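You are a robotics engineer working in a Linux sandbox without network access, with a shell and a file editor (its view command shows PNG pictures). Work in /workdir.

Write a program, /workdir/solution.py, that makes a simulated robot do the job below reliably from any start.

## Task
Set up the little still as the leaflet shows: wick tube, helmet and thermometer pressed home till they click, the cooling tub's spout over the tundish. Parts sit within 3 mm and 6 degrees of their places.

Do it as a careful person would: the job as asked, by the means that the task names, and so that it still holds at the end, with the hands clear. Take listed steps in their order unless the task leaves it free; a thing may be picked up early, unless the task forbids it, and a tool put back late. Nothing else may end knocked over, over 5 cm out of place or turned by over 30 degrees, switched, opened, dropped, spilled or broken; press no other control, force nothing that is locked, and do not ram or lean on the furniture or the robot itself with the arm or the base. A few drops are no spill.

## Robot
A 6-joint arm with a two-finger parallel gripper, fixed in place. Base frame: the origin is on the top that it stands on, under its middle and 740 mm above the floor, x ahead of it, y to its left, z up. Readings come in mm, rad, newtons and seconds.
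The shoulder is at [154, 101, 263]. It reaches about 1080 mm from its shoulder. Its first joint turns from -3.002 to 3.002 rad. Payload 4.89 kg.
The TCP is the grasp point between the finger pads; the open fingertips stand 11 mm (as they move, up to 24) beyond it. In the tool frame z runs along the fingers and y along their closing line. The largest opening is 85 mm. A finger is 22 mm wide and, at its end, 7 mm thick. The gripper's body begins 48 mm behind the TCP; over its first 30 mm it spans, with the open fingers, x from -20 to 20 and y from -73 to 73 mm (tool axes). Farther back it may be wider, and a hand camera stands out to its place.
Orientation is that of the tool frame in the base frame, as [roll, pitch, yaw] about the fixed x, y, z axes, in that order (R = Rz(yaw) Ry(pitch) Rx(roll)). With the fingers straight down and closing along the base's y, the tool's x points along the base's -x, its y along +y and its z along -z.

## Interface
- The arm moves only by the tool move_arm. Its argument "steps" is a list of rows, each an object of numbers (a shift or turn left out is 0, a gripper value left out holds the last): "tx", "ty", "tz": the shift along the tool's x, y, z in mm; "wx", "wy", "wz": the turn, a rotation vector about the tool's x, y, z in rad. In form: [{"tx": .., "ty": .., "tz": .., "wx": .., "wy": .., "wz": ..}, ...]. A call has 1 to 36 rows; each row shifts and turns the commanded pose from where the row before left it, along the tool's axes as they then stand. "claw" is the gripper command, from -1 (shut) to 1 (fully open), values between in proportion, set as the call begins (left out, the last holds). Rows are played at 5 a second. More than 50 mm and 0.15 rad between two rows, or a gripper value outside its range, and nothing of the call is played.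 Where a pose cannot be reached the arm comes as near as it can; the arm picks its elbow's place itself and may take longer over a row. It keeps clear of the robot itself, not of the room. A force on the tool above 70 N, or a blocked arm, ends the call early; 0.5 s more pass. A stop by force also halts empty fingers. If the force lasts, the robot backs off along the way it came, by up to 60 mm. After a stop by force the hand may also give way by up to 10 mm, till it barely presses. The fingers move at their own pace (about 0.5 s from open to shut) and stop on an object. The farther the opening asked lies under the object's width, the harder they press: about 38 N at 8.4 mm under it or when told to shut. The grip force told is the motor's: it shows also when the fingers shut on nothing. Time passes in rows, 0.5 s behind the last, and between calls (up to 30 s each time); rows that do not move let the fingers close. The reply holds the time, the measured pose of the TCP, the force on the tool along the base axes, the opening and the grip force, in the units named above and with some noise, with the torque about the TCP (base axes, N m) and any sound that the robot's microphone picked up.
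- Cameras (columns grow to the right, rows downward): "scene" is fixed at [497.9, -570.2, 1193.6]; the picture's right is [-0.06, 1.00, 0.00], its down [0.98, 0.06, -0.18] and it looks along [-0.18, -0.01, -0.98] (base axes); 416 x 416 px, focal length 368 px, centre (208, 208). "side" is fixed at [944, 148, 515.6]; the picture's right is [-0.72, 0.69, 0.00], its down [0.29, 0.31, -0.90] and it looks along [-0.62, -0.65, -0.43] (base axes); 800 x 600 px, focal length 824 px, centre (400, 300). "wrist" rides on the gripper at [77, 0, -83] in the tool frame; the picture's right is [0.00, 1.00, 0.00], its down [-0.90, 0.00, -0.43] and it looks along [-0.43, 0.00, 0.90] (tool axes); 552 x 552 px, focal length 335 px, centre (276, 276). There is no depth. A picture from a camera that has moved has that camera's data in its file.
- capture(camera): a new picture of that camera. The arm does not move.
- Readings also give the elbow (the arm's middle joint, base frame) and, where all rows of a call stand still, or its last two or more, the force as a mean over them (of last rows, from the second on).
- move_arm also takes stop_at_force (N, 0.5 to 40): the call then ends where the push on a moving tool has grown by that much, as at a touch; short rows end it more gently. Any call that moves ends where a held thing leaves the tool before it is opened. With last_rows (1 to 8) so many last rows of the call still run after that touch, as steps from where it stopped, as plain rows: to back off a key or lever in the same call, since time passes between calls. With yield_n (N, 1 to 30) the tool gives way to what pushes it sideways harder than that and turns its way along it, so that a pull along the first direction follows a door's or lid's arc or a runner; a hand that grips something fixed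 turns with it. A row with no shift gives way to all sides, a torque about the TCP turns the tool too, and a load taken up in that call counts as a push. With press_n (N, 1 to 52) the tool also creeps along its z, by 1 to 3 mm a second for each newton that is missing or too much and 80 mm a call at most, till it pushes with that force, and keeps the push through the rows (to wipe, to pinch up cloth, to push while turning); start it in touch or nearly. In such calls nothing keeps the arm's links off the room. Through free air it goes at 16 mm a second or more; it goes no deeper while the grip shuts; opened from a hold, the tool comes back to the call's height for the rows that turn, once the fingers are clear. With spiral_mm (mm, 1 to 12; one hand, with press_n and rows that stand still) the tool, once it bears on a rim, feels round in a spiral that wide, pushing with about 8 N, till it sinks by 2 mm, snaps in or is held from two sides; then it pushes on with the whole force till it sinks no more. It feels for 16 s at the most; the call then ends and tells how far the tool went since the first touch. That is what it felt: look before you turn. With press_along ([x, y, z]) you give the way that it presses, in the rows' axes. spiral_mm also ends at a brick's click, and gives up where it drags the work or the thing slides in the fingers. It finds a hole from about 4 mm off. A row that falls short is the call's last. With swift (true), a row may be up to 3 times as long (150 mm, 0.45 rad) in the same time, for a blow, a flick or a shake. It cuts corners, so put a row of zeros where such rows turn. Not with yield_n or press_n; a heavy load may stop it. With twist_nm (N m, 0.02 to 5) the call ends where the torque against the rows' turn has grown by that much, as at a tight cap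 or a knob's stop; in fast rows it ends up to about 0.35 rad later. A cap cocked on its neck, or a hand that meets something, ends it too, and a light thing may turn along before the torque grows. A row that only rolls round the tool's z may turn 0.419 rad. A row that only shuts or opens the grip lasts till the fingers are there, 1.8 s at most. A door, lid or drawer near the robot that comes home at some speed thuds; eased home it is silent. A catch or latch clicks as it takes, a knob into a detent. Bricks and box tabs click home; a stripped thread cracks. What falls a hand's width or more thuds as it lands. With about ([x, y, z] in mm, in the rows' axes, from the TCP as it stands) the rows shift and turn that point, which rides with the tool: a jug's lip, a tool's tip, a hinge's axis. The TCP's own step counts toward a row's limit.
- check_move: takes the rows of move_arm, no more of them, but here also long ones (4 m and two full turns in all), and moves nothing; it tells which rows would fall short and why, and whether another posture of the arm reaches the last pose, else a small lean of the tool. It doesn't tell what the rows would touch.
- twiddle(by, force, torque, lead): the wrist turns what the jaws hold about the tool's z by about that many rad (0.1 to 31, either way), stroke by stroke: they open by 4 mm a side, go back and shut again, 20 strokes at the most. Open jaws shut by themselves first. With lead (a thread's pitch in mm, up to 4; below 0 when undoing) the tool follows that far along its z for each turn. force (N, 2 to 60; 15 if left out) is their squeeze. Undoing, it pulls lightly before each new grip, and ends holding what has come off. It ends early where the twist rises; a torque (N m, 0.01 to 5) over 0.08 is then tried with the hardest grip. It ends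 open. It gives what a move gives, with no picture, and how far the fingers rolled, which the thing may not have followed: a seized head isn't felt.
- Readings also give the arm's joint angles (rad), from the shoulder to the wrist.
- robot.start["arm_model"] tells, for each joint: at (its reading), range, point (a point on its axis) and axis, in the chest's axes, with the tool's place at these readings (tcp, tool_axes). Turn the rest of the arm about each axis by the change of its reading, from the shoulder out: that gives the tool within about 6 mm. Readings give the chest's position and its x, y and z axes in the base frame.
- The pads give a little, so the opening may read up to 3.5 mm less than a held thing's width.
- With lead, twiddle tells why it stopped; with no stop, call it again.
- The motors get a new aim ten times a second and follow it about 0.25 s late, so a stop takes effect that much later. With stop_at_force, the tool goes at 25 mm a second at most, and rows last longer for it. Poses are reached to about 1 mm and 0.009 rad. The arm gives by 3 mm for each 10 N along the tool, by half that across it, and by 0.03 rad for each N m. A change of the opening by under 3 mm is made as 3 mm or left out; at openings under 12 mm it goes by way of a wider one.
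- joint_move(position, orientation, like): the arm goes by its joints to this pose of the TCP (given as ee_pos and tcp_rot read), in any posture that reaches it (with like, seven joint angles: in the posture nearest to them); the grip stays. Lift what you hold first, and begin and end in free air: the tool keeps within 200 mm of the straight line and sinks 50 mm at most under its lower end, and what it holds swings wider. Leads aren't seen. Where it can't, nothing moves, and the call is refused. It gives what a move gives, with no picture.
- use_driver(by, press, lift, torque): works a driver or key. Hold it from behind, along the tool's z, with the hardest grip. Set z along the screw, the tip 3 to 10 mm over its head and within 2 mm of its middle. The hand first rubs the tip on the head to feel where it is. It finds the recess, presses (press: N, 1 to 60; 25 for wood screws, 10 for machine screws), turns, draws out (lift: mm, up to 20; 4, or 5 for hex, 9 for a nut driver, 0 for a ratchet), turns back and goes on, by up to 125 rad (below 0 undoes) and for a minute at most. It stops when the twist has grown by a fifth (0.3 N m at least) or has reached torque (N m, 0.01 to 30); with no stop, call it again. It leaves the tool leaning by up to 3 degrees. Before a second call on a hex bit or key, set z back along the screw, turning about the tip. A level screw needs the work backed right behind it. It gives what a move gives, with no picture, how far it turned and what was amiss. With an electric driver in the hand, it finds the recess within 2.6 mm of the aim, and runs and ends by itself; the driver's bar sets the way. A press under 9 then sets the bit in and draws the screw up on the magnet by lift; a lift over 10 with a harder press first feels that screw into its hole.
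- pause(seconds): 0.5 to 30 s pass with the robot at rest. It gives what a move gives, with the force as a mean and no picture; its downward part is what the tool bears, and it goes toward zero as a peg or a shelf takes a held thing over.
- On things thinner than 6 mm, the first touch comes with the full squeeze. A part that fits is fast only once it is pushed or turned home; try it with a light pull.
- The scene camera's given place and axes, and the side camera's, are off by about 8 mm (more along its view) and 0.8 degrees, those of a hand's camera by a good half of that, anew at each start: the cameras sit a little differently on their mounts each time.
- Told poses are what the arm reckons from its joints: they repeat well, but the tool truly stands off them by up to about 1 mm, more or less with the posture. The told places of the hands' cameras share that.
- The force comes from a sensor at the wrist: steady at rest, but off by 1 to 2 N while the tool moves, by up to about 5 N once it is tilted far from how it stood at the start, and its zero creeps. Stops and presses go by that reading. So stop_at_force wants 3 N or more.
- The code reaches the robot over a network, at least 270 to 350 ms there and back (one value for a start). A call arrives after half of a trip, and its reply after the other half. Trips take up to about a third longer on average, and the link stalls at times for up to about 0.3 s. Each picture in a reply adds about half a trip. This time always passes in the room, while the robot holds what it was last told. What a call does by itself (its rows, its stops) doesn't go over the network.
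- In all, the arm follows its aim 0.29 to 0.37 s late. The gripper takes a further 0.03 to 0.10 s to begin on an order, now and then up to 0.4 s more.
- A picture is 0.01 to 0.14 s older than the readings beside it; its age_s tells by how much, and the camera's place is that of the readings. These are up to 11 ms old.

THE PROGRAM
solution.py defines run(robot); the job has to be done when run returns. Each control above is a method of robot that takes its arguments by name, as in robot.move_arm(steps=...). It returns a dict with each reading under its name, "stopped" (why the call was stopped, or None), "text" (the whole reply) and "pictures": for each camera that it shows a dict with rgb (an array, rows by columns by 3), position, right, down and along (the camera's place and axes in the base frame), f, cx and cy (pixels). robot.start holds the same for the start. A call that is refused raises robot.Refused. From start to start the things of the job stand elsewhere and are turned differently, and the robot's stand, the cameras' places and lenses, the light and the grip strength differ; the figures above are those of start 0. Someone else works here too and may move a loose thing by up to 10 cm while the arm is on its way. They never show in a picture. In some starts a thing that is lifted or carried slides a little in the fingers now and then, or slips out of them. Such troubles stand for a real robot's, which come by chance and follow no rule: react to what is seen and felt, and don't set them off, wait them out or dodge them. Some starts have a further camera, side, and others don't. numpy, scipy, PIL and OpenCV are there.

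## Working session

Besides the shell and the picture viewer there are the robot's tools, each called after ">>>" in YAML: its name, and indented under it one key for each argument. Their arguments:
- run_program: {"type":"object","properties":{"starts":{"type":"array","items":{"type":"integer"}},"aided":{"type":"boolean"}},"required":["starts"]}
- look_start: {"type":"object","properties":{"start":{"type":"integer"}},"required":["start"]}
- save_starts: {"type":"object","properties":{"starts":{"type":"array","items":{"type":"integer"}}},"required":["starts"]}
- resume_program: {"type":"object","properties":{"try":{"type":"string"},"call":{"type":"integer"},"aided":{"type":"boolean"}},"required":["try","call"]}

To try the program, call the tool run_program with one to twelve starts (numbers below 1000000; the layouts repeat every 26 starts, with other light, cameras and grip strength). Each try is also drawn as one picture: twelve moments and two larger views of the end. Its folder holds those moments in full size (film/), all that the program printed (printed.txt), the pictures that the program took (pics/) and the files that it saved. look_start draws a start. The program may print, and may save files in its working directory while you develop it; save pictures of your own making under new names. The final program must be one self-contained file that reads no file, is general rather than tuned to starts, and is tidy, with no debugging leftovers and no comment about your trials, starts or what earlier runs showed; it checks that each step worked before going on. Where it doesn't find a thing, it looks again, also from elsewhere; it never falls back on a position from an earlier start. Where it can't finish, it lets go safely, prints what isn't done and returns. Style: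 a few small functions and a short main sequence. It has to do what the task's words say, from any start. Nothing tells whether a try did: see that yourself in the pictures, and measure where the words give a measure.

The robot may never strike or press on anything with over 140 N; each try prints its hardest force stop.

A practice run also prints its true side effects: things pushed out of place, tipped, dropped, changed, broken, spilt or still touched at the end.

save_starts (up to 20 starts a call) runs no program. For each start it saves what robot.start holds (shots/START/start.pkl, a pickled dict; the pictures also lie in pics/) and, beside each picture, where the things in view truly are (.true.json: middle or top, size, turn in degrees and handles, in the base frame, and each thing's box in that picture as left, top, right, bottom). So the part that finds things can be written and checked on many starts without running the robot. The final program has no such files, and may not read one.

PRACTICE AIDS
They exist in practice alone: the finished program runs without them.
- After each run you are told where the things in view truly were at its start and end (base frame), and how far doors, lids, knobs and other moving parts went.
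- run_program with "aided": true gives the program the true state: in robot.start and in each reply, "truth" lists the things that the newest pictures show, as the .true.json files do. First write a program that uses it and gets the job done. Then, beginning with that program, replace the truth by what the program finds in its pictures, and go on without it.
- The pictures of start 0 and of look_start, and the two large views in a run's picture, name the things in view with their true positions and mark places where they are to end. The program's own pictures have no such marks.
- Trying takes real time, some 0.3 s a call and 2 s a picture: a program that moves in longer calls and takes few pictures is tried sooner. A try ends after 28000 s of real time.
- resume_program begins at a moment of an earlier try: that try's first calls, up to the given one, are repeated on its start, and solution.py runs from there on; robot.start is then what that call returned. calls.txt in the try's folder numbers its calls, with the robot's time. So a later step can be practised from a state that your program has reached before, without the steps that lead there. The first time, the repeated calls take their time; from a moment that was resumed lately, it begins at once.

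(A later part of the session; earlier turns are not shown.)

```bash
cd /workdir && cat src/d_view* src/e_find*
```

```text
# ---------------------------------------------------------------- pictures

TWISTS = np.diag([1, 1, 1, 0.03, 0.03, 0.03])
ON_TABLE = TWISTS[[0, 1, 5]]


def packed(image, kind=np.uint8):
    """A map in whole 255ths, to save memory."""
    return np.rint(255 * image).astype(kind)


def sample(image, pixels):
    """Bilinear samples of a packed map at (..., 2) pixel places; 0 outside of it."""
    places = pixels.reshape(-1, pixels.shape[-2], 2).astype(np.float32)
    values = cv2.remap(image, places, None, cv2.INTER_LINEAR)
    return values.reshape(pixels.shape[:-1] + image.shape[2:]) / np.float32(255)


# For each paint, the mean and the spread of (hue, saturation, brightness) against the table's wood.
TONES = np.array([[(0.01, 0.00, -0.1), (0.03, 0.05, 0.45)],
                  [(0.11, -0.07, -0.35), (0.03, 0.07, 0.35)],
                  [(0.36, 0.28, -0.8), (0.14, 0.17, 0.55)],
                  [(-0.06, 0.45, -0.5), (0.07, 0.22, 0.5)],
                  [(-0.04, -0.25, 0.1), (0.035, 0.07, 0.4)],
                  [(-0.55, 0.12, -0.5), (0.22, 0.10, 0.5)],
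                  [(-0.12, -0.55, -1.0), (0.13, 0.17, 0.6)],
                  [(0.00, -0.22, -1.2), (0.04, 0.11, 0.45)]], np.float32)


def tones(rgb):
    """Hue, saturation and brightness, on scales where light and colour cast only shift them."""
    red, green, blue = np.moveaxis(np.log(rgb + 8), -1, 0)
    return np.stack([red - green - 0.42 * (green - blue), green - blue, (red + green + blue) / 3], axis=-1)


def wood_colour(rgb):
    """The table's colour: of the warm colours that fill much of a picture, the yellowest."""
    pixels = rgb[::2, ::2].reshape(-1, 3).astype(np.float32)
    red, green, blue = pixels.T
    pixels = pixels[(red < 246) & (green > 60) & (green > 1.2 * blue) & (red > green)]
    hue, saturation, _ = tones(pixels).T
    alike = hue < np.percentile(hue, 40)
    for _ in range(3):
        alike = np.hypot((hue - np.median(hue[alike])) / 0.03, (saturation - np.median(saturation[alike])) / 0.07) < 1
    return np.median(pixels[alike], axis=0)


def paint_map(rgb, wood):
    """How likely each pixel shows each paint; overexposed channels are read as wood would have them."""
    glare = np.clip(1.1 * cv2.medianBlur(rgb[..., 2].copy(), 121), 225, 252)
    rgb = cv2.GaussianBlur(rgb.astype(np.float32), (0, 0), 0.8)
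    for channel in (1, 0):
        burnt = (rgb[..., channel] > 246) & (rgb[..., 2] < glare)
        rgb[burnt, channel] = np.maximum(rgb[burnt, channel], rgb[burnt, channel + 1] * wood[channel] / wood[channel + 1])
    shades = tones(rgb) - tones(wood)
    odds = np.dstack([(1 + (shades - mean) ** 2 @ width ** -2 / 8) ** -5.5 / width.prod() for mean, width in TONES])
    return odds / odds.sum(axis=-1, keepdims=True)


def lenient(paints):
    """Glints and reflections mix paints up, so whatever isn't wood counts a little for each of them."""
    return 0.8 * paints + 0.2 * paints[..., COPPER:].sum(axis=-1, keepdims=True)


def edge_field(rgb):
    """Edge strength, 0 to 1 whatever the contrast, as a vector at twice the edge's angle."""
    lab = cv2.cvtColor(rgb.astype(np.float32) / 255, cv2.COLOR_RGB2Lab)
    lab = np.dstack([cv2.GaussianBlur(lab[..., 0], (0, 0), 0.6), 1.3 * cv2.GaussianBlur(lab[..., 1:], (0, 0), 0.9)])
    gx, gy = (cv2.Scharr(lab, -1, dx, 1 - dx) / 32 for dx in (1, 0))
    field = np.dstack([(gx * gx - gy * gy).sum(2), 2 * (gx * gy).sum(2)])
    size = np.sqrt(np.hypot(field[..., 0], field[..., 1]))
    local = cv2.GaussianBlur(cv2.dilate(size, np.ones((3, 3))), (0, 0), 1.5)
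    return field / (local[..., None] ** 2 + 1.5 ** 2)


def hidden(points, eye, things):
    """Which points lie behind any of the things."""
    behind, rays = np.zeros(len(points), bool), unit(eye - points)
    for thing in things:
        away = eye - thing.middle
        if away @ away - np.max(rays @ away) ** 2 < thing.shape.reach ** 2:
            back = inverse(thing.pose)
            behind |= thing.shape.hides(apply(back, points + 2 * rays), apply(back, eye))
    return behind


class View:
    """One picture, with its camera's pose and the maps that models are matched against."""

    def __init__(self, picture, mount=None, opening=None, wood=None):
        self.rgb, self.focal = picture["rgb"], picture["f"]
        self.centre = np.array([picture["cx"], picture["cy"]]) - 0.5
        self.told = frame(picture["position"])
        self.told[:3, :3] = Rotation.from_matrix(np.transpose([picture[k] for k in ("right", "down", "along")])).as_matrix()
        self.mount = np.eye(4) if mount is None else mount
        self.wood = wood_colour(self.rgb) if wood is None else wood
        self.edges, self.paints = packed(edge_field(self.rgb), np.int16), packed(paint_map(self.rgb, self.wood))
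        self.soft_edges = cv2.GaussianBlur(3 * self.edges // 2, (0, 0), 1.0)
        self.free = packed(np.ones(self.rgb.shape[:2]))
        if opening is not None:
            self.blank_hand(opening)

    def blank_hand(self, opening):
        """Takes the gripper out of the picture."""
        for corners in hand_corners(opening, 6):
            pixels = self.pixels(apply(inverse(LENS @ self.mount), corners))
            cv2.fillConvexPoly(self.free, cv2.convexHull(np.clip(pixels, -4000, 4000).astype(np.int32)), 0)
        self.free = cv2.erode(self.free, np.ones((5, 5)))

    @property
    def pose(self):
        return self.told @ self.mount

    def pixels(self, points):
        """Where points in the camera's own frame show."""
        return self.focal * points[..., :2] / np.maximum(points[..., 2:], 1) + self.centre

    def project(self, points):
        return self.pixels(apply(inverse(self.pose), points))

    def scale(self, point):
        """Pixels to the mm at a point."""
        return self.focal / np.linalg.norm(point - self.pose[:3, 3])

    def open_to(self, points, others):
        """Which points show in this picture, past the gripper and the other things."""
        if not len(points):
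            return np.zeros(0, bool)
        return (sample(self.free, self.project(points)[None])[0] > 0.99) & ~hidden(points, self.pose[:3, 3], others)

    def outline(self, shape, pose, others, count):
        """A placed shape's outline points that show, and their normals in the picture."""
        points, runs = shape.outline(apply(inverse(pose), self.pose[:3, 3]), count)
        points, runs = apply(pose, points), runs @ pose[:3, :3].T
        seen = self.open_to(points, others)
        points, runs = points[seen], runs[seen]
        along = unit(self.project(points + 0.1 * runs) - self.project(points))
        return points, along[:, ::-1] * (1, -1)

    def patches(self, shape, pose, others, count):
        """A placed shape's surface points that show, and their paints."""
        points, paints = shape.patches(apply(inverse(pose), self.pose[:3, 3]), pose[2, :3], count)
        points = apply(pose, points)
        seen = self.open_to(points, others)
        return points[seen], paints[seen]

    def unexplained(self, known):
        """The paint map without the paints that known things account for."""
        paints = self.paints * (self.free[..., None] > 0) / np.float32(255)
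        for thing in known:
            pixels = np.rint(self.project(apply(thing.pose, thing.shape.cloud))).astype(int)
            inside = np.all((pixels >= 0) & (pixels < self.free.shape[::-1]), axis=1)
            marks = np.zeros(paints.shape, np.uint8)
            marks[(*pixels[inside].T[::-1], slice(None) if thing.printed else thing.shape.cloud_paints[inside])] = 1
            size = 3 + 2 * int(0.8 * thing.shape.spacing * self.scale(thing.middle))
            paints[cv2.dilate(marks, np.ones((size, size))) > 0] = 0
        return paints


def edge_match(field, pixels, normals):
    """How well the edges at these pixels run across the normals, -1 to 1."""
    doubled = np.c_[normals[:, 0] ** 2 - normals[:, 1] ** 2, 2 * normals[:, 0] * normals[:, 1]]
    return np.sum(sample(field, pixels) * doubled, axis=-1)


def edge_targets(view, points, normals, span):
    """For each outline point, the best edge within `span` pixels across it, and its strength."""
    offsets = np.linspace(-1.5, 1.5, 25) * span
    pixels = view.project(points)
    match = edge_match(view.edges, pixels + offsets[:, None, None] * normals, normals)
    peaks = (match[1:-1] >= match[:-2]) & (match[1:-1] >= match[2:])
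    merit = peaks * match[1:-1] * np.exp(-0.5 * (offsets[1:-1, None] / span) ** 2)
    best, each = merit.argmax(0), np.arange(len(points))
    before, top, after = (match[best + k, each] for k in range(3))
    shift = np.clip(0.5 * (after - before) / (2 * top - before - after + 1e-6), -0.5, 0.5)
    offset = offsets[best + 1] + shift * (offsets[1] - offsets[0])
    return pixels + offset[:, None] * normals, np.clip(merit.max(0), 0, 0.7)


def edge_pairs(shape, pose, views, others, count, span):
    """For each view that shows a shape: (view, outline points, normals, edges found, their strengths)."""
    outlines = [(view, *view.outline(shape, pose, others, count)) for view in views]
    return [(*outline, *edge_targets(*outline, span)) for outline in outlines if len(outline[1]) > 8]


def robust_step(misses, weights, softness, hold, gone):
    """The parameters that minimise `misses(parameters)`, outliers weighted down.

    `hold` pulls each parameter back to where it was before it had moved by `gone`.
    """
    step = np.zeros(len(gone))
    base = misses(step)
    slope = np.transpose([(misses(0.01 * row) - base) / 0.01 for row in np.eye(len(step))])
    for _ in range(4):
        pull = slope.T * weights / (1 + ((base + slope @ step) / softness) ** 2)
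        step = -np.linalg.solve(pull @ slope + np.diag(0.3 + hold + 0 * step), pull @ base + hold * gone)
    return step


def nudged(pose, twist, about):
    """A pose shifted by twist[:3] and turned by twist[3:] (base axes) about a point."""
    return frame(about + twist[:3], twist[3:]) @ frame(-about) @ pose


def fit(shape, pose, views, freedoms, others=(), spans=(4, 3, 2, 1.5, 1, 1), count=300, hold=0.0):
    """Moves a shape onto the pictures' edges; `freedoms` are the twists that it may follow."""
    gone = np.zeros(len(freedoms))
    for span in spans:
        about, pairs = apply(pose, shape.middle), edge_pairs(shape, pose, views, others, count, span)
        if not pairs:
            break

        def misses(step):
            move = nudged(np.eye(4), step @ freedoms, about)
            return np.concatenate([np.sum((view.project(apply(move, points)) - targets) * normals, axis=1)
                                   for view, points, normals, targets, _ in pairs])

        step = robust_step(misses, np.concatenate([pair[4] for pair in pairs]), span / 2, np.asarray(hold), gone)
        pose, gone = nudged(pose, step @ freedoms, about), gone + step
    return pose


def calibrate(shape, pose, views, spans, others=()):
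    """Fits a shape's place on the table together with the camera mount that the views share."""
    mount = views[0].mount
    for span in spans:
        about, pairs = apply(pose, shape.middle), edge_pairs(shape, pose, views, others, 900, span)

        def moved(step):
            return nudged(np.eye(4), step[:3] @ ON_TABLE, about), mount @ frame(step[3:6], step[6:] / 300)

        def misses(step):
            move, seat = moved(step)
            return np.concatenate([np.sum((view.pixels(apply(inverse(view.told @ seat) @ move, points)) - targets) * normals, axis=1)
                                   for view, points, normals, targets, _ in pairs])

        move, mount = moved(robust_step(misses, np.concatenate([pair[4] for pair in pairs]), span / 2, 0, np.zeros(9)))
        pose = move @ pose
        for view in views:
            view.mount = mount
    return pose, mount


# ---------------------------------------------------------------- finding things

def grid(half_length, half_width, step):
    """Points on the xy plane, in rows and columns."""
    xs, ys = (step * np.arange(-(half // step), half // step + 1) for half in (half_length, half_width))
    return np.dstack([*np.meshgrid(xs, ys), np.zeros((len(ys), len(xs)))])


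def floor_under(points, supports):
    """The height of the table, the rack or the board at these points."""
    height = np.zeros(points.shape[:-1])
    for support in supports:
        local = apply(inverse(support.pose), points) - support.shape.middle
        height[np.all(np.abs(local[..., :2]) < support.shape.half[:2], axis=-1)] = support.top
    return height


def sag(shape, down, cone):
    """Of the directions round `down`, the one that brings a lying shape's weight lowest, and by how much."""
    downs = unit(down + cone * np.vstack([np.zeros(3), np.random.default_rng(0).uniform(-1, 1, (400, 3))]))
    heights = np.max((shape.hull - shape.centroid) @ downs.T, axis=0)
    return downs[heights.argmin()], heights[0] - heights.min()


@lru_cache
def rests(shape):
    """The ways in which a shape can lie on a level top, or very nearly; the upright one first."""
    found, tilts = [-UP], np.radians(np.arange(12, 193, 2))
    for roll in np.radians(np.arange(0, 1 if shape.round else 360, 30)):
        downs = apply(spin(roll), np.c_[np.sin(tilts), 0 * tilts, -np.cos(tilts)])
        heights = np.max((shape.hull - shape.centroid) @ downs.T, axis=0) + 0.1 * shape.reach * tilts
        for down in downs[3:-3][(heights == ndimage.minimum_filter1d(heights, 7))[3:-3]]:
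            down = sag(shape, down, 0.04)[0]
            if sag(shape, down, 0.13)[1] < 1.4 and np.max(np.dot(found, down)) < 0.995:
                found.append(down)
    poses = [pitch(np.arccos(-down[2])) @ spin(-heading(down) * (down[2] > -1)) for down in found]
    return [frame(-apply(pose, shape.middle) * (1, 1, 0) - UP * apply(pose, shape.hull)[:, 2].min()) @ pose for pose in poses]


def headings(shape, rest):
    """The turns about the vertical that are worth telling apart."""
    if shape.round and abs(rest[2, 2]) > 0.99:
        return [0.0]
    return np.radians(np.arange(0, 360, 6 if shape.reach > 80 or (shape.reach > 50 and rest[2, 2] == 1) else 15))


@lru_cache(None)
def marks(shape, up):
    """Some points, with their paints, that show from above or aslant when this axis of the shape is up."""
    aside = unit(np.cross(up, (1, 2, 3)))
    eyes = [1e4 * apply(frame(turn=np.multiply(up, turn)), up + 0.7 * aside) for turn in np.arange(4) * np.pi / 2]
    points, paints = (np.concatenate(group) for group in zip(*(shape.patches(eye, up, 200) for eye in eyes)))
    chosen = spread(np.ones(len(points)), 48)
    return points[chosen], paints[chosen]


class Clues:
    """How much of each paint the pictures agree on, in level slices over a patch of the table."""

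    def __init__(self, views, patch, half_sizes, step, known):
        self.patch, self.step, self.views = patch, step, views
        self.ground = apply(patch, grid(*half_sizes, step))
        self.ground[..., 2] = floor_under(self.ground, [thing for thing in known if thing.top])
        self.maps = [np.dstack([packed(lenient(view.unexplained(known))), view.free]) for view in views]
        self.slices = {}

    def level(self, number):
        if number not in self.slices:
            points = self.ground + UP * number * 2 * self.step
            total = sum(sample(paints, view.project(points)) for view, paints in zip(self.views, self.maps))
            self.slices[number] = np.moveaxis(packed(total[..., :-1] / (total[..., -1:] + 0.5)), -1, 0).copy()
        return self.slices[number]

    def support(self, shape, rest):
        """For every spot, how well the paints there suit a shape that lies this way."""
        points, paints = marks(shape, tuple(rest[2, :3].round(3)))
        cells = np.rint(apply(rest, points) / self.step / (1, 1, 2)).astype(int)
        rows, columns = self.ground.shape[:2]
        rim = np.abs(cells).max()
        total = np.zeros((rows + 2 * rim, columns + 2 * rim), np.int16)
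        for (x, y, z), paint in zip(cells, paints):
            total[rim - y:rim - y + rows, rim - x:rim - x + columns] += self.level(z)[paint]
        total = total[rim:rim + rows, rim:rim + columns] / np.float32(255 * len(cells))
        return packed(np.maximum(total - 0.6 * cv2.blur(total, (3 * rim, 3 * rim)), 0))

    def guesses(self, shape, ways, spots, each=24):
        """For the likeliest spots, the likeliest poses there."""
        ways = [spin(turn) @ way for way in ways for turn in headings(shape, way)]
        maps = np.empty((len(ways), *self.ground.shape[:2]), np.uint8)
        for plane, way in zip(maps, ways):
            plane[:] = self.support(shape, way)
        best, near = maps.max(axis=0), int(shape.reach / self.step / 2) + 1
        least = max(8, best.max() / (spots + 1))
        for _ in range(spots):
            row, column = np.unravel_index(best.argmax(), best.shape)
            if best[row, column] < least:
                return
            window = np.s_[max(row - near, 0):row + near + 1, max(column - near, 0):column + near + 1]
            local = maps[(slice(None), *window)].reshape(len(ways), -1)
            places = self.ground[window].reshape(-1, 3)[local.argmax(axis=1)]
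            yield [frame(places[k] - self.patch[:3, 3]) @ self.patch @ ways[k] for k in np.argsort(local.max(axis=1))[::-1][:each]]
            best[max(row - 2 * near, 0):row + 2 * near + 1, max(column - 2 * near, 0):column + 2 * near + 1] = 0


def agreement(shape, pose, views, others, shifts=np.zeros((1, 3))):
    """How well edges and paints bear a pose out, 0 to 1, for each of the shifts."""
    edges, paints = [np.zeros((len(shifts), 12))], [np.zeros((len(shifts), 4))]
    for view in views:
        points, normals = view.outline(shape, pose, others, 120)
        if len(points):
            edges.append(edge_match(view.soft_edges, view.project(points + shifts[:, None]), normals))
        points, expected = view.patches(shape, pose, others, 100)
        if len(points):
            shown = lenient(sample(view.paints, view.project(points + shifts[:, None])))
            paints.append(shown[:, np.arange(len(points)), expected])
    return np.hstack(edges).mean(axis=1) * (0.3 + 0.7 * np.sqrt(np.hstack(paints).mean(axis=1)))


def best_views(views, point, count=5):
    """The nearest of the views that show a point."""
    return sorted((view for view in views if view.open_to(point[None], [])[0]), key=lambda view: -view.scale(point))[:count]


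def turned(shape, pose, views, others):
    """The pose turned about the shape's own axis, if its spout, legs or coil agree clearly better so."""
    if shape.round:
        return pose
    poses = [pose @ spin(turn) for turn in np.radians(np.arange(0, 360, 4))]
    scores = np.array([agreement(shape.lugs, pose, views, others)[0] for pose in poses])
    return poses[scores.argmax()] if scores.max() > scores[0] + 0.08 else pose


def combed(shape, views, patch, half_sizes, turns):
    """(agreement, pose) of the best of all upright poses on a patch."""
    shifts = grid(30, 30, 5).reshape(-1, 3) @ patch[:3, :3].T
    poses = [patch @ frame(at) @ spin(turn) for at in grid(*half_sizes, 60).reshape(-1, 3) for turn in turns]
    scores = np.array([agreement(shape, pose, views, [], shifts) for pose in poses])
    poses = [fit(shape, frame(shifts[scores[k].argmax()]) @ poses[k], views, ON_TABLE) for k in np.argsort(-scores.max(axis=1))[:8]]
    return max(((agreement(shape, pose, views, [])[0], pose) for pose in poses), key=lambda sighting: sighting[0])


def sightings(shape, clues, known, ways, spots):
    """(agreement, pose) for the places where a shape may lie in one of these ways, the best first."""
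    shifts = grid(3 * clues.step, 3 * clues.step, clues.step / 2).reshape(-1, 3)
    found = []
    for poses in clues.guesses(shape, ways, spots):
        views = best_views(clues.views, apply(poses[0], shape.middle))
        scores = np.array([agreement(shape, pose, views, known, shifts) for pose in poses])
        for k in np.argsort(-scores.max(axis=1))[:3]:
            pose = fit(shape, frame(shifts[scores[k].argmax()]) @ poses[k], views, ON_TABLE, known, (4, 3, 2, 1), 200)
            found.append((agreement(shape, pose, views, known)[0] * (1 if pose[2, 2] > 0.99 else 0.88), pose))
    return sorted(found, key=lambda sighting: -sighting[0])


def all_sightings(parts, clues, known, spots):
    """For each part its upright sightings, and tipped ones too unless an upright one is beyond doubt."""
    hunches = {}
    for part in parts:
        found = sightings(part.shape, clues, known, rests(part.shape)[:1], spots)
        if not found or found[0][0] < (0.7 if part.shape.round else 0.5):
            found += sightings(part.shape, clues, known, rests(part.shape)[1:], spots)
        hunches[part] = sorted(found, key=lambda sighting: -sighting[0])
    return hunches


def refined(shape, pose, views, others):
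    """A closer fit; a tipped thing may also lean and roll, given pictures from two sides."""
    pose = turned(shape, pose, views, others)
    if tilt_of(pose) > 0.1 and len(views) > 1:
        return fit(shape, pose, views, TWISTS, others, count=500, hold=(3, 3, 20, 10, 10, 3))
    return fit(shape, pose, views, ON_TABLE, others, count=500, hold=3)


def jogged(shape, pose, views, others, vigour=1.0):
    """The best of many fits from jogged poses: a thing may lean on another, and a coil fits in many false ways."""
    def merit(trial):
        return agreement(shape, trial, views, others)[0] + 0.02 * min(apply(trial, shape.hull)[:, 2].min() + 1, 0)

    chance, best = np.random.default_rng(0), merit(pose) + 0.05
    for size in np.linspace(vigour, 0.3, int(80 * vigour)):
        twist = size * chance.normal(size=6) * np.repeat((2, 5 / shape.reach), 3)
        trial = nudged(pose @ spin(chance.choice((0, 2)) * chance.normal()), twist, apply(pose, shape.middle))
        trial = fit(shape, trial, views, TWISTS, others, (4, 3, 2, 1.5, 1), 250, (3, 3, 10, 1, 1, 1))
        score = merit(trial)
        if score > best:
            pose, best = trial, score
    return pose


def collides(shape, pose, things):
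    points = apply(pose, shape.cloud)
    return any(np.mean(thing.shape.distance(apply(inverse(thing.pose), points)) < 2.5) > 0.12 for thing in things if not thing.top)


def share_out(hunches):
    """Pairs parts with places so that their sightings agree best on the whole; gives (part, agreement, pose)."""
    places, table = [], {}
    for row, (part, found) in enumerate(hunches.items()):
        for score, pose in found:
            middle = apply(pose, part.shape.middle)[:2]
            column = next((k for k, place in enumerate(places) if np.linalg.norm(place - middle) < 15), len(places))
            places[column:column + 1] = places[column:column + 1] or [middle]
            table.setdefault((row, column), (part, score, pose))
    gains = np.zeros((len(hunches), len(places)))
    for cell, (_, score, _) in table.items():
        gains[cell] = score
    return [table[cell] for cell in zip(*linear_sum_assignment(gains, maximize=True)) if cell in table]


def identify(parts, views, patch, half_sizes, known, needs):
    """Gives a pose to those of the parts that show well enough on a patch; tells where the others may be."""
    hunches, known = {}, list(known)
    for need, spots in needs:
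        missing = [part for part in parts if part.pose is None]
        if missing:
            hunches = all_sightings(missing, Clues(views, patch, half_sizes, 3, known), known, spots)
            for part, score, pose in sorted(share_out(hunches), key=lambda share: -share[0].shape.reach):
                near = best_views(views, apply(pose, part.shape.middle))
                if score > need / 2:
                    pose = refined(part.shape, pose, near, known)
                    pose = jogged(part.shape, pose, near, known) if score < 0.5 and len(near) > 1 else pose
                if agreement(part.shape, pose, near, known)[0] > need and not collides(part.shape, pose, known):
                    part.pose = pose
                    known.append(part)
    left = [(score, part, pose) for part, found in hunches.items() if part.pose is None for score, pose in found]
    return [apply(pose, part.shape.middle) for _, part, pose in sorted(left, key=lambda hunch: -hunch[0])
            if not collides(part.shape, pose, known)]
```

```bash
cd /workdir && cat src/f_arm* src/g_plan* src/h_move*
```

```text
# ---------------------------------------------------------------- the arm's geometry

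SHOULDER = np.array([60.0, 0.0, 263.0])
UPPER_ARM, FOREARM, WRIST_ASIDE, WRIST_AHEAD, HAND = 425.0, 392.0, 134.0, 100.0, 242.0
JOINT_LOW = np.array([-2.9, -0.9, 0.2, -1.05, 0.35, -2.9])
JOINT_HIGH = np.array([2.9, 1.9, 2.72, 4.6, 2.8, 2.9])
WIDE = 85.0
LENS = frame((77.1, 0, -83.6)) @ pitch(-np.arcsin(0.43)) @ spin(np.pi / 2)


def arm_chain(joints):
    """The tool's pose at these joint angles, and the places of the joints from the elbow out."""
    swing, shoulder, elbow, wrist, side, roll = joints
    upper = frame(SHOULDER) @ spin(swing) @ pitch(shoulder)
    fore = upper @ frame((0, 7, UPPER_ARM)) @ pitch(elbow)
    first = fore @ frame((0, 0, FOREARM)) @ pitch(-wrist)
    second = first @ frame((0, WRIST_ASIDE - 7, 0))
    third = second @ frame((WRIST_AHEAD, 0, 0), (-side, 0, 0))
    tool = third @ frame(turn=(-np.pi / 2, 0, 0)) @ frame((0, 0, HAND)) @ spin(roll + np.pi)
    return tool, np.array([pose[:3, 3] for pose in (fore @ frame((0, 130, 0)), fore, first, second, third, backed(tool, 160))])


def arm_joints(tool, slack=0.0):
    """The elbow-up joint angles for a tool pose, or None where it is out of comfortable reach."""
    x, y, z = apply(tool, (0, 0, -HAND)) - SHOULDER
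    if np.hypot(x, y) < WRIST_ASIDE + 20:
        return None
    swing = wrap(np.arctan2(y, x) - np.arcsin(WRIST_ASIDE / np.hypot(x, y)))
    axes = spin(-swing)[:3, :3] @ tool[:3, :3]
    side, lean = np.arccos(axes[1, 2]), np.arctan2(-axes[0, 2], -axes[2, 2])
    out = np.sqrt(x * x + y * y - WRIST_ASIDE ** 2) - WRIST_AHEAD * np.cos(lean)
    high = z + WRIST_AHEAD * np.sin(lean)
    bend = (out ** 2 + high ** 2 - UPPER_ARM ** 2 - FOREARM ** 2) / (2 * UPPER_ARM * FOREARM)
    if abs(bend) > 1:
        return None
    elbow = np.arccos(bend)
    shoulder = np.arctan2(out, high) - np.arctan2(FOREARM * np.sin(elbow), UPPER_ARM + FOREARM * bend)
    ahead = np.array([np.cos(lean), 0, -np.sin(lean)]) @ axes
    joints = np.array([swing, shoulder, elbow, shoulder + elbow - lean, side, np.arctan2(ahead[1], -ahead[0])])
    return joints if np.all((joints > JOINT_LOW - slack) & (joints < JOINT_HIGH + slack)) else None


def fingertip(opening):
    """How far the fingertips stand beyond the tool point."""
    return np.interp(opening, (0, 15, 30, 50, 70, 85), (23.9, 24.3, 23.8, 21.0, 16.3, 11.0))


def hand_boxes(opening):
    """(low corner, high corner) of the boxes that make up the hand's +y half, in the tool frame."""
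    gap, tip = opening / 2, fingertip(opening)
    return np.array([[(-8, gap, tip - 38), (8, gap + 7.5, tip)],
                     [(-11, gap, tip - 38), (11, gap + 7.5, tip - 2.5)],
                     [(-7.5, gap, tip - 38), (7.5, gap + 15, tip - 7)],
                     [(-14, gap, tip - 48), (14, gap + 21, tip - 38)],
                     [(-20, gap - 6, -95), (20, gap + 33, tip - 48)],
                     [(-20, 0, -95), (20, 45, -48)],
                     [(-38, 0, -150), (38, 55, -78)],
                     [(20, 0, -115), (102, 22, -66)]])


@lru_cache
def hand_corners(opening, boxes=8):
    """The corners of the hand's first boxes, on both sides."""
    picks = np.array(list(itertools.product((0, 1), repeat=3)))
    corners = hand_boxes(opening)[:boxes, picks, np.arange(3)]
    return np.vstack([corners, corners * (1, -1, 1)])


@lru_cache
def hand_balls(opening):
    """Balls (x, y, z, radius) that cover the hand's surface, in the tool frame."""
    groups = []
    for (low, high), step, radius in zip(hand_boxes(opening), (3, 3, 4, 6, 8, 10, 10, 10), (0, 0, 0, 2, 4, 5, 6, 6)):
        axes = [np.linspace(a, b, int((b - a) / step) + 2) for a, b in zip(low, high)]
        grid = np.stack(np.meshgrid(*axes), axis=-1).reshape(-1, 3)
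        skin = grid[((grid == low) | (grid == high)).any(axis=1)]
        groups.append(np.c_[skin, np.full(len(skin), radius)])
    return np.vstack(groups + [group * (1, -1, 1, 1) for group in groups])


def arm_balls(joints):
    """Balls that cover the elbow, the forearm and the wrist, with a margin."""
    housing, elbow, *wrist = arm_chain(joints)[1]
    centres = np.vstack([housing, np.linspace(elbow, wrist[0], 7), wrist[1:], (wrist[-2] + wrist[-1]) / 2])
    return np.c_[centres, [85, 80] + [66] * 6 + [68, 64, 52, 56]]


def placed(pose, balls):
    return np.c_[apply(pose, balls[:, :3]), balls[:, 3]]


def gaps(balls, things):
    """How far the balls stay from the table, and from each of the things near them."""
    centres, radii = balls[:, :3], balls[:, 3]
    low, high = centres.min(0) - radii.max(), centres.max(0) + radii.max()
    found = [np.min(centres[:, 2] - radii)]
    for thing in things:
        middle, reach = thing.middle, thing.shape.reach + 25
        if np.linalg.norm(middle - np.clip(middle, low, high)) < reach:
            back = inverse(thing.pose)
            local = apply(back, centres)
            span = (thing.shape.middle - thing.shape.low + 25) + radii[:, None]
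            near = np.all(np.abs(local - thing.shape.middle) < span, axis=1)
            found.append(np.min(thing.shape.distance(local[near]) - radii[near], initial=25))
    return np.array(found)


# ---------------------------------------------------------------- choosing grasps and paths

PLAY = 13.0         # the jaws open this much wider than what they take
HOVER = 65.0        # the hand looks at a part from this far behind its grasp
ABOVE = 18.0        # a part is aimed from this far over the rim of its seat
MARGIN = 14.0       # kept from everything while under way
OVER_ALL = 420.0    # at this height the tool and its load clear everything on the table


@dataclass
class Plan:
    cost: float
    width: float = 0.0
    lift: float = 0.0
    pick: np.ndarray = None     # the tool's pose as it takes the part
    drop: np.ndarray = None     # and as it lets it go


def load_balls(shape, pose):
    return np.c_[apply(pose, shape.cloud), np.zeros(len(shape.cloud))]


def body_gaps(tool, opening, things):
    """The gaps round the hand and the arm; a negative one where the pose is out of reach."""
    joints = arm_joints(tool, 0.05)
    if joints is None:
        return np.array([-1.0])
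    return np.r_[gaps(placed(tool, hand_balls(round(opening))), things), gaps(arm_balls(joints), things)]


def tightness(found):
    return np.sum(7 * np.exp(-found / 3)) if found.min() > 1 else np.inf


def slant(tools):
    return 4 * np.arccos(np.clip(-tools[..., 2, 2], -1, 1)) ** 2 + 6 * np.abs(tools[..., 2, 1])


def posture_cost(tool, start):
    """How awkward a tool pose is, coming from the joint angles `start`."""
    joints = arm_joints(tool)
    if joints is None:
        return np.inf
    margin = np.minimum(joints - JOINT_LOW, JOINT_HIGH - joints)
    return slant(tool) + np.sum(3 * np.exp(-margin / 0.1)) + 0.3 * abs(joints[5] - start[5])


def cheapest(options, bounds, extra, limit):
    """The option with the least bound + extra(option, what is left of the limit), and that sum."""
    best = None
    for index in np.argsort(bounds):
        if bounds[index] >= limit:
            break
        cost = bounds[index] + extra(options[index], limit - bounds[index])
        if cost < limit:
            best, limit = options[index], cost
    return best, np.inf if best is None else limit


def access_cost(tool, width, things, lift, limit):
    """How tight it is to come to this pose along the fingers, to shut them, and to lift."""
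    opening, worst = min(width + PLAY, WIDE), 0.0
    steps = [(backed(tool, distance), opening) for distance in (0, HOVER, 15, 35)]
    for pose, gap in steps + [(raised(tool, height), width) for height in (0, lift / 2, lift)]:
        worst = max(worst, tightness(body_gaps(pose, gap, things)))
        if worst >= limit:
            break
    return worst


def grasps(part):
    """Ways to hold a part: (the tool's pose in its frame, its width there, how loose that hold is)."""
    line = np.outer(np.linspace(-5, 5, 21), UP)
    for lean, depth, aside in itertools.product(np.radians(np.arange(0, 360, 15)), (10, 7, 5, 3, 1), (0, -3, 3, -6, 6)):
        tips = pitch(lean) @ frame((aside, 0, depth))
        across, _, beyond = apply(inverse(tips), line).T
        covered = np.mean((np.abs(across) < 9) & (beyond < -0.7))
        if covered > 0.45:
            for grip, width, drawback in part.grips:
                yield backed(grip @ tips, fingertip(width)), width, 6 * (1 - covered) + 0.2 * (10 - depth) + 0.4 * abs(aside) + drawback


def fits_in_hand(part, grasp, width):
    """Whether only the pads touch the part."""
    for pose, opening in ((grasp, width + 5), (backed(grasp, 12), width + PLAY), (backed(grasp, 30), width + PLAY)):
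        balls = placed(pose, hand_balls(round(opening)))
        if np.min(part.shape.distance(balls[:, :3]) - balls[:, 3]) < 1.2:
            return False
    return True


def lift_height(part, things):
    """How far a part has to rise to come free, or as free as it can."""
    heights = np.arange(5, 60, 3)
    room = np.array([gaps(load_balls(part.shape, raised(part.pose, height)), things).min() for height in heights])
    closing_in = (np.maximum.accumulate(room) > np.maximum(room + 2, 4)).cumsum() > 0
    return heights[np.argmax(np.where(closing_in, 0, np.minimum(room, MARGIN)))]


def over_table(tools, width):
    """Those of the tool poses that point no higher than level and keep the hand off the table."""
    corners = hand_corners(round(width)).reshape(-1, 3)
    return tools[(np.min(tools[:, 2, :3] @ corners.T, axis=1) + tools[:, 2, 3] > 1) & (tools[:, 2, 2] < 0.3)]


def best_tool(tools, width, things, lift, awkwardness, limit):
    """Of some tool poses, the one that is easiest to get to, and its cost."""
    tools = tools[slant(tools) < min(limit, slant(tools).min() + 3)]
    bounds = [awkwardness(tool) for tool in tools]
    return cheapest(tools, bounds, lambda tool, left: access_cost(tool, width, things, lift, left), limit)


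def plan_move(part, goals, entry, things, awkwardness):
    """The best way to take a part from where it lies to one of the goals, or None."""
    starts, lift = part.likenesses(part.pose), lift_height(part, things)
    options, best, patience = [], None, np.inf
    for grasp, width, looseness in grasps(part):
        picks, drops = (over_table(poses @ grasp, width) for poses in (starts, goals))
        if len(picks) and len(drops):
            options.append((looseness + slant(picks).min() + slant(drops).min(), looseness, grasp, width, picks, drops))
    for bound, looseness, grasp, width, picks, drops in sorted(options, key=lambda option: option[0]):
        limit = best.cost if best else 40.0
        if bound < limit - 1.5 and patience > 0 and fits_in_hand(part, grasp, width):
            patience -= 1
            drop, setting = best_tool(drops, width, things, entry + ABOVE, awkwardness, limit - looseness - slant(picks).min())
            pick, taking = best_tool(picks, width, things, lift, awkwardness, limit - looseness - setting)
            if pick is not None:
                best = Plan(looseness + taking + setting, width, lift, pick, drop)
                patience = min(patience, best.cost ** 2 / 2)
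    return best


def roomiest(spots, part, things, count=3):
    """A few spots that lie apart, with much room round them and not far from the part or its seat."""
    rooms = np.min([thing.shape.distance(apply(inverse(thing.pose), spots + 10 * UP)) for thing in things], axis=0) - part.shape.reach
    ways = sum(np.linalg.norm((spots - end)[:, :2], axis=1) for end in (part.middle, part.home[:3, 3]))
    chosen = []
    for k in np.argsort(ways / 10 - np.minimum(rooms, 80)):
        if rooms[k] > 15 and all(np.linalg.norm(spots[k] - spot) > 100 for spot in chosen):
            chosen.append(spots[k])
    return chosen[:count]


def plan_regrip(part, spots, things, awkwardness):
    """A way to lay a part on a free spot, less tipped if possible, where it can be taken better."""
    steady = [way for way in rests(part.shape) if tilt_of(way) < tilt_of(part.pose) + 0.2 and sag(part.shape, -way[2, :3], 0.13)[1] < 0.6]
    ways = {round(tilt_of(way) / 0.2): way for way in sorted(steady, key=lambda way: way[2, :3] @ part.pose[2, :3])}
    free = roomiest(spots, part, things)
    found = []
    for spot, turn, way in itertools.product(free, np.radians(np.arange(0, 360, 60)), ways.values()):
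        laid = replace(part, pose=frame(spot) @ spin(turn) @ way)
        plan = plan_move(part, part.likenesses(laid.pose), 0, things, awkwardness)
        if plan:
            onward = plan_move(laid, part.likenesses(part.home), part.entry, things, awkwardness)
            found.append((plan.cost + (onward.cost if onward else 40 + 20 * tilt_of(way)), plan))
            if min(cost for cost, _ in found) < 20 + 3 * len(found):
                break
    if not found:
        raise Trouble("there is no way to take hold of it")
    return min(found, key=lambda option: option[0])[1]


def straight(start, goal):
    turn = turn_between(start, goal)
    return lambda s: frame(s * (goal[:3, 3] - start[:3, 3])) @ start @ frame(turn=s * turn)


def sweep(start, goal):
    """The way that turns all joints evenly."""
    first, last = arm_joints(start, 0.1), arm_joints(goal, 0.1)
    return lambda s: arm_chain(first + s * (last - first))[0]


def through(poses):
    """The way through poses that are all turned alike."""
    points = np.array([pose[:3, 3] for pose in poses])
    gone = np.r_[0, np.cumsum(np.linalg.norm(np.diff(points, axis=0), axis=1))]
    return lambda s: frame([np.interp(s * gone[-1], gone, axis) for axis in points.T] - points[0]) @ poses[0]


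def strides(way, step):
    """How many steps of this length a way takes; turning counts by the sweep of the hand."""
    poses = [way(s) for s in np.linspace(0, 1, 9)]
    return int(8 * max(max(np.multiply(apart(a, b), (1, 320))) for a, b in zip(poses, poses[1:])) / step) + 1


def is_clear(way, room, need):
    shares = np.linspace(0, 1, strides(way, 18) + 1)
    return all(room(way(s)) >= need for s in np.random.default_rng(0).permutation(shares))


def stairs(pose, room):
    """Paths that lead up from a pose, round whatever is in the way, and end with room to move off."""
    moves = np.array([move for move in itertools.product((-1, 0, 1), (-1, 0, 1), (0, 1)) if any(move)])
    queue, seen, highest = [(0, 0, -np.inf, [(0, 0, 0)])], {}, []
    while queue and len(seen) < 1200 and not (highest and highest[-1][2] + pose[2, 3] > OVER_ALL):
        _, cost, need, path = heapq.heappop(queue)
        if path[-1] in seen:
            continue
        gap = seen[path[-1]] = room(frame(path[-1]) @ pose)
        if gap >= MARGIN and (not highest or path[-1][2] > highest[-1][2]):
            highest = path
        if gap >= need:
            step, need = (6, min(gap - 0.2, 4)) if gap < MARGIN else (18, MARGIN)
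            for move in step * moves:
                onward = cost + np.linalg.norm(move) * (1 + 20 * np.exp(-max(gap, 0) / 4))
                heapq.heappush(queue, (onward - 2 * (path[-1][2] + move[2]), onward, need, path + [tuple(path[-1] + move)]))
    poses = [frame(shift) @ pose for shift in highest]
    return [poses[:k + 1] for k, shift in enumerate(highest) if seen[shift] >= MARGIN]


def find_route(start, goal, room):
    """The lowest of the ways up, across and down along which `room(tool)` stays wide enough."""
    if apart(start, goal)[1] < 0.3 and is_clear(straight(start, goal), room, np.clip(room(start) - 2, 4, MARGIN)):
        return [straight(start, goal)]
    pairs = itertools.product(stairs(start, room), stairs(goal, room))
    for up, down in sorted(pairs, key=lambda pair: pair[0][-1][2, 3] + pair[1][-1][2, 3]):
        if is_clear(sweep(up[-1], down[-1]), room, MARGIN - 1):
            return [through(up), sweep(up[-1], down[-1]), through(down[::-1])]
    return None


# ---------------------------------------------------------------- moving

class Arm:
    """The robot, what it holds, and the things that it knows of."""

    def __init__(self, robot, things):
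        self.robot, self.reply, self.things = robot, robot.start, things
        self.opening = WIDE
        self.load = self.in_hand = None
        self.mount, self.wood = np.eye(4), None
        self.floor = -np.inf        # the tool stays above this while things are unaccounted for
        self.shunned = []           # tool poses that did not work out
        self.heard = ""

    @property
    def tool(self):
        return frame(self.reply["ee_pos"], Rotation.from_euler("xyz", self.reply["tcp_rot"]).as_rotvec())

    @property
    def force(self):
        return np.array(self.reply["wrist_force"])

    @property
    def clicked(self):
        """Whether something has snapped home and not popped out again."""
        return max(self.heard.rfind("snap"), self.heard.rfind("click")) > self.heard.rfind("pop")

    def others(self, *left_out):
        return [thing for thing in self.things if thing.pose is not None and thing not in left_out]

    def room(self, tool):
        """The least gap round the arm and its load at a tool pose."""
        things = self.others(self.load)
        gap = min(body_gaps(tool, self.opening, things).min(), tool[2, 3] - self.floor + MARGIN)
        if self.load and gap > 0:
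            gap = min(gap, gaps(load_balls(self.load.shape, tool @ self.in_hand), things).min())
        return gap

    def awkwardness(self, tool):
        cost = posture_cost(tool, np.delete(self.reply["joint angles"], 2))
        return cost + sum(5 * np.exp(-np.dot(apart(tool, failed), (1 / 60, 2))) for failed in self.shunned if cost < np.inf)

    def play(self, poses, **options):
        """Plays the steps between the poses; tells why they stopped early, if they did."""
        steps = [(*(inverse(a) @ b)[:3, 3], *turn_between(a, b)) for a, b in zip(poses, poses[1:])]
        rows = [dict(zip(("tx", "ty", "tz", "wx", "wy", "wz"), map(float, step))) for step in steps]
        for first in range(0, len(rows), 36):
            try:
                self.reply = self.robot.move_arm(steps=rows[first:first + 36], **options)
            except self.robot.Refused as refusal:
                raise Trouble(f"a move was refused: {refusal}") from refusal
            self.heard += str(self.reply.get("heard", ""))
            if self.load:
                self.load.pose = self.tool @ self.in_hand
                if self.reply["gripper_width"] < self.opening - 5:
                    self.load.lose()
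                    self.load = None
                    raise Trouble("it slipped out of the fingers")
            if self.reply["stopped"]:
                break
        return self.reply["stopped"]

    def follow(self, way):
        """Runs along a way, easing in and out."""
        count = int(1.6 * strides(way, 30 if self.load else 44)) + 1
        shares = (1 - np.cos(np.linspace(0, np.pi, count + 1))) / 2
        stopped = self.play([way(s) for s in shares])
        if stopped:
            raise Trouble(f"the arm was stopped: {stopped}")

    def shift(self, offset):
        self.follow(straight(self.tool, frame(offset) @ self.tool))

    def settle(self, goal, within=0.3):
        """Takes out what is left between the tool and its goal."""
        for _ in range(4):
            distance, angle = apart(self.tool, goal)
            if distance < within and angle < within / 100:
                return
            if distance > 40:
                break
            self.follow(straight(self.tool, goal))
        if apart(self.tool, goal)[0] > within + 1.5:
            raise Trouble("the arm does not get there")

    def travel(self, goal, within=3.0):
        route = find_route(self.tool, goal, self.room)
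        if route is None:
            raise Trouble("there is no free way")
        for way in route:
            if strides(way, 1) > 1:
                self.follow(way)
        self.settle(goal, within)

    def feel(self, goal, force, step=3.0):
        """Goes straight to the goal, stopping at a touch; tells whether there was one."""
        way = straight(self.tool, goal)
        return self.play([way(s) for s in np.linspace(0, 1, strides(way, step) + 1)], stop_at_force=force)

    def jaws(self, opening):
        self.opening = min(opening, WIDE)
        self.play([np.eye(4)] * 4, claw=2 * self.opening / WIDE - 1)

    def grip(self, part, width):
        """Shuts the jaws on a part that stands between them."""
        self.jaws(0)
        self.opening = self.reply["gripper_width"]
        if abs(self.opening - width) > 4.5:
            raise Trouble("the jaws did not take it")
        self.load, self.in_hand = part, inverse(self.tool) @ part.pose

    def release(self):
        """Opens the jaws a little, if they are shut on something, and draws them back."""
        self.load = None
        if self.reply["grip_force"] > 5:
            self.jaws(self.opening + PLAY)
        if self.room(backed(self.tool, HOVER)) > min(self.room(self.tool), 2):
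            self.follow(straight(self.tool, backed(self.tool, HOVER)))

    def look(self):
        picture = self.robot.capture(camera="wrist")["pictures"]["wrist"]
        return View(picture, self.mount, self.reply["gripper_width"], self.wood)

    def look_at(self, point, distance, earlier=(), slope=1.13, side=None, subject=None):
        """A view of a point from a free spot, away from the earlier ones, and not past other things."""
        options, costs, others = [], [], self.others(subject)
        for turn, rise, farther in itertools.product(np.radians(np.arange(0, 360, 20)), (1.5, 1.3, 1.13, 0.95, 0.8), (0, 35, 90)):
            camera = frame(point) @ spin(turn) @ pitch(-rise - np.pi / 2) @ frame((0, 0, -distance - farther), (0, 0, -np.pi / 2))
            alike = sum(np.exp(-np.linalg.norm(camera[:3, 2] - unit(point - view.pose[:3, 3])) / 0.3) for view in earlier)
            aside = 0 if side is None else 3 * abs(wrap(turn - side))
            options.append(camera @ inverse(LENS))
            costs.append(self.awkwardness(options[-1]) + 8 * abs(rise - slope) + 12 * alike + aside + farther / 12)

        def drawback(tool, _):
            if self.room(tool) < MARGIN + 4 or body_gaps(tool, 20, self.others()).min() < MARGIN:
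                return np.inf
            return 10 * hidden(point + grid(8, 8, 8).reshape(-1, 3), (tool @ LENS)[:3, 3], others).mean()

        tool, _ = cheapest(options, costs, drawback, np.inf)
        if tool is None:
            raise Trouble("there is no spot to look from")
        self.travel(tool, 10)
        return self.look()

    def look_round(self, point, distance, count, subject=None, views=()):
        """Views of a point from several sides, added to those that there are."""
        views = list(views)
        while len(views) < count:
            views.append(self.look_at(point, distance, views, subject=subject))
        return views
```

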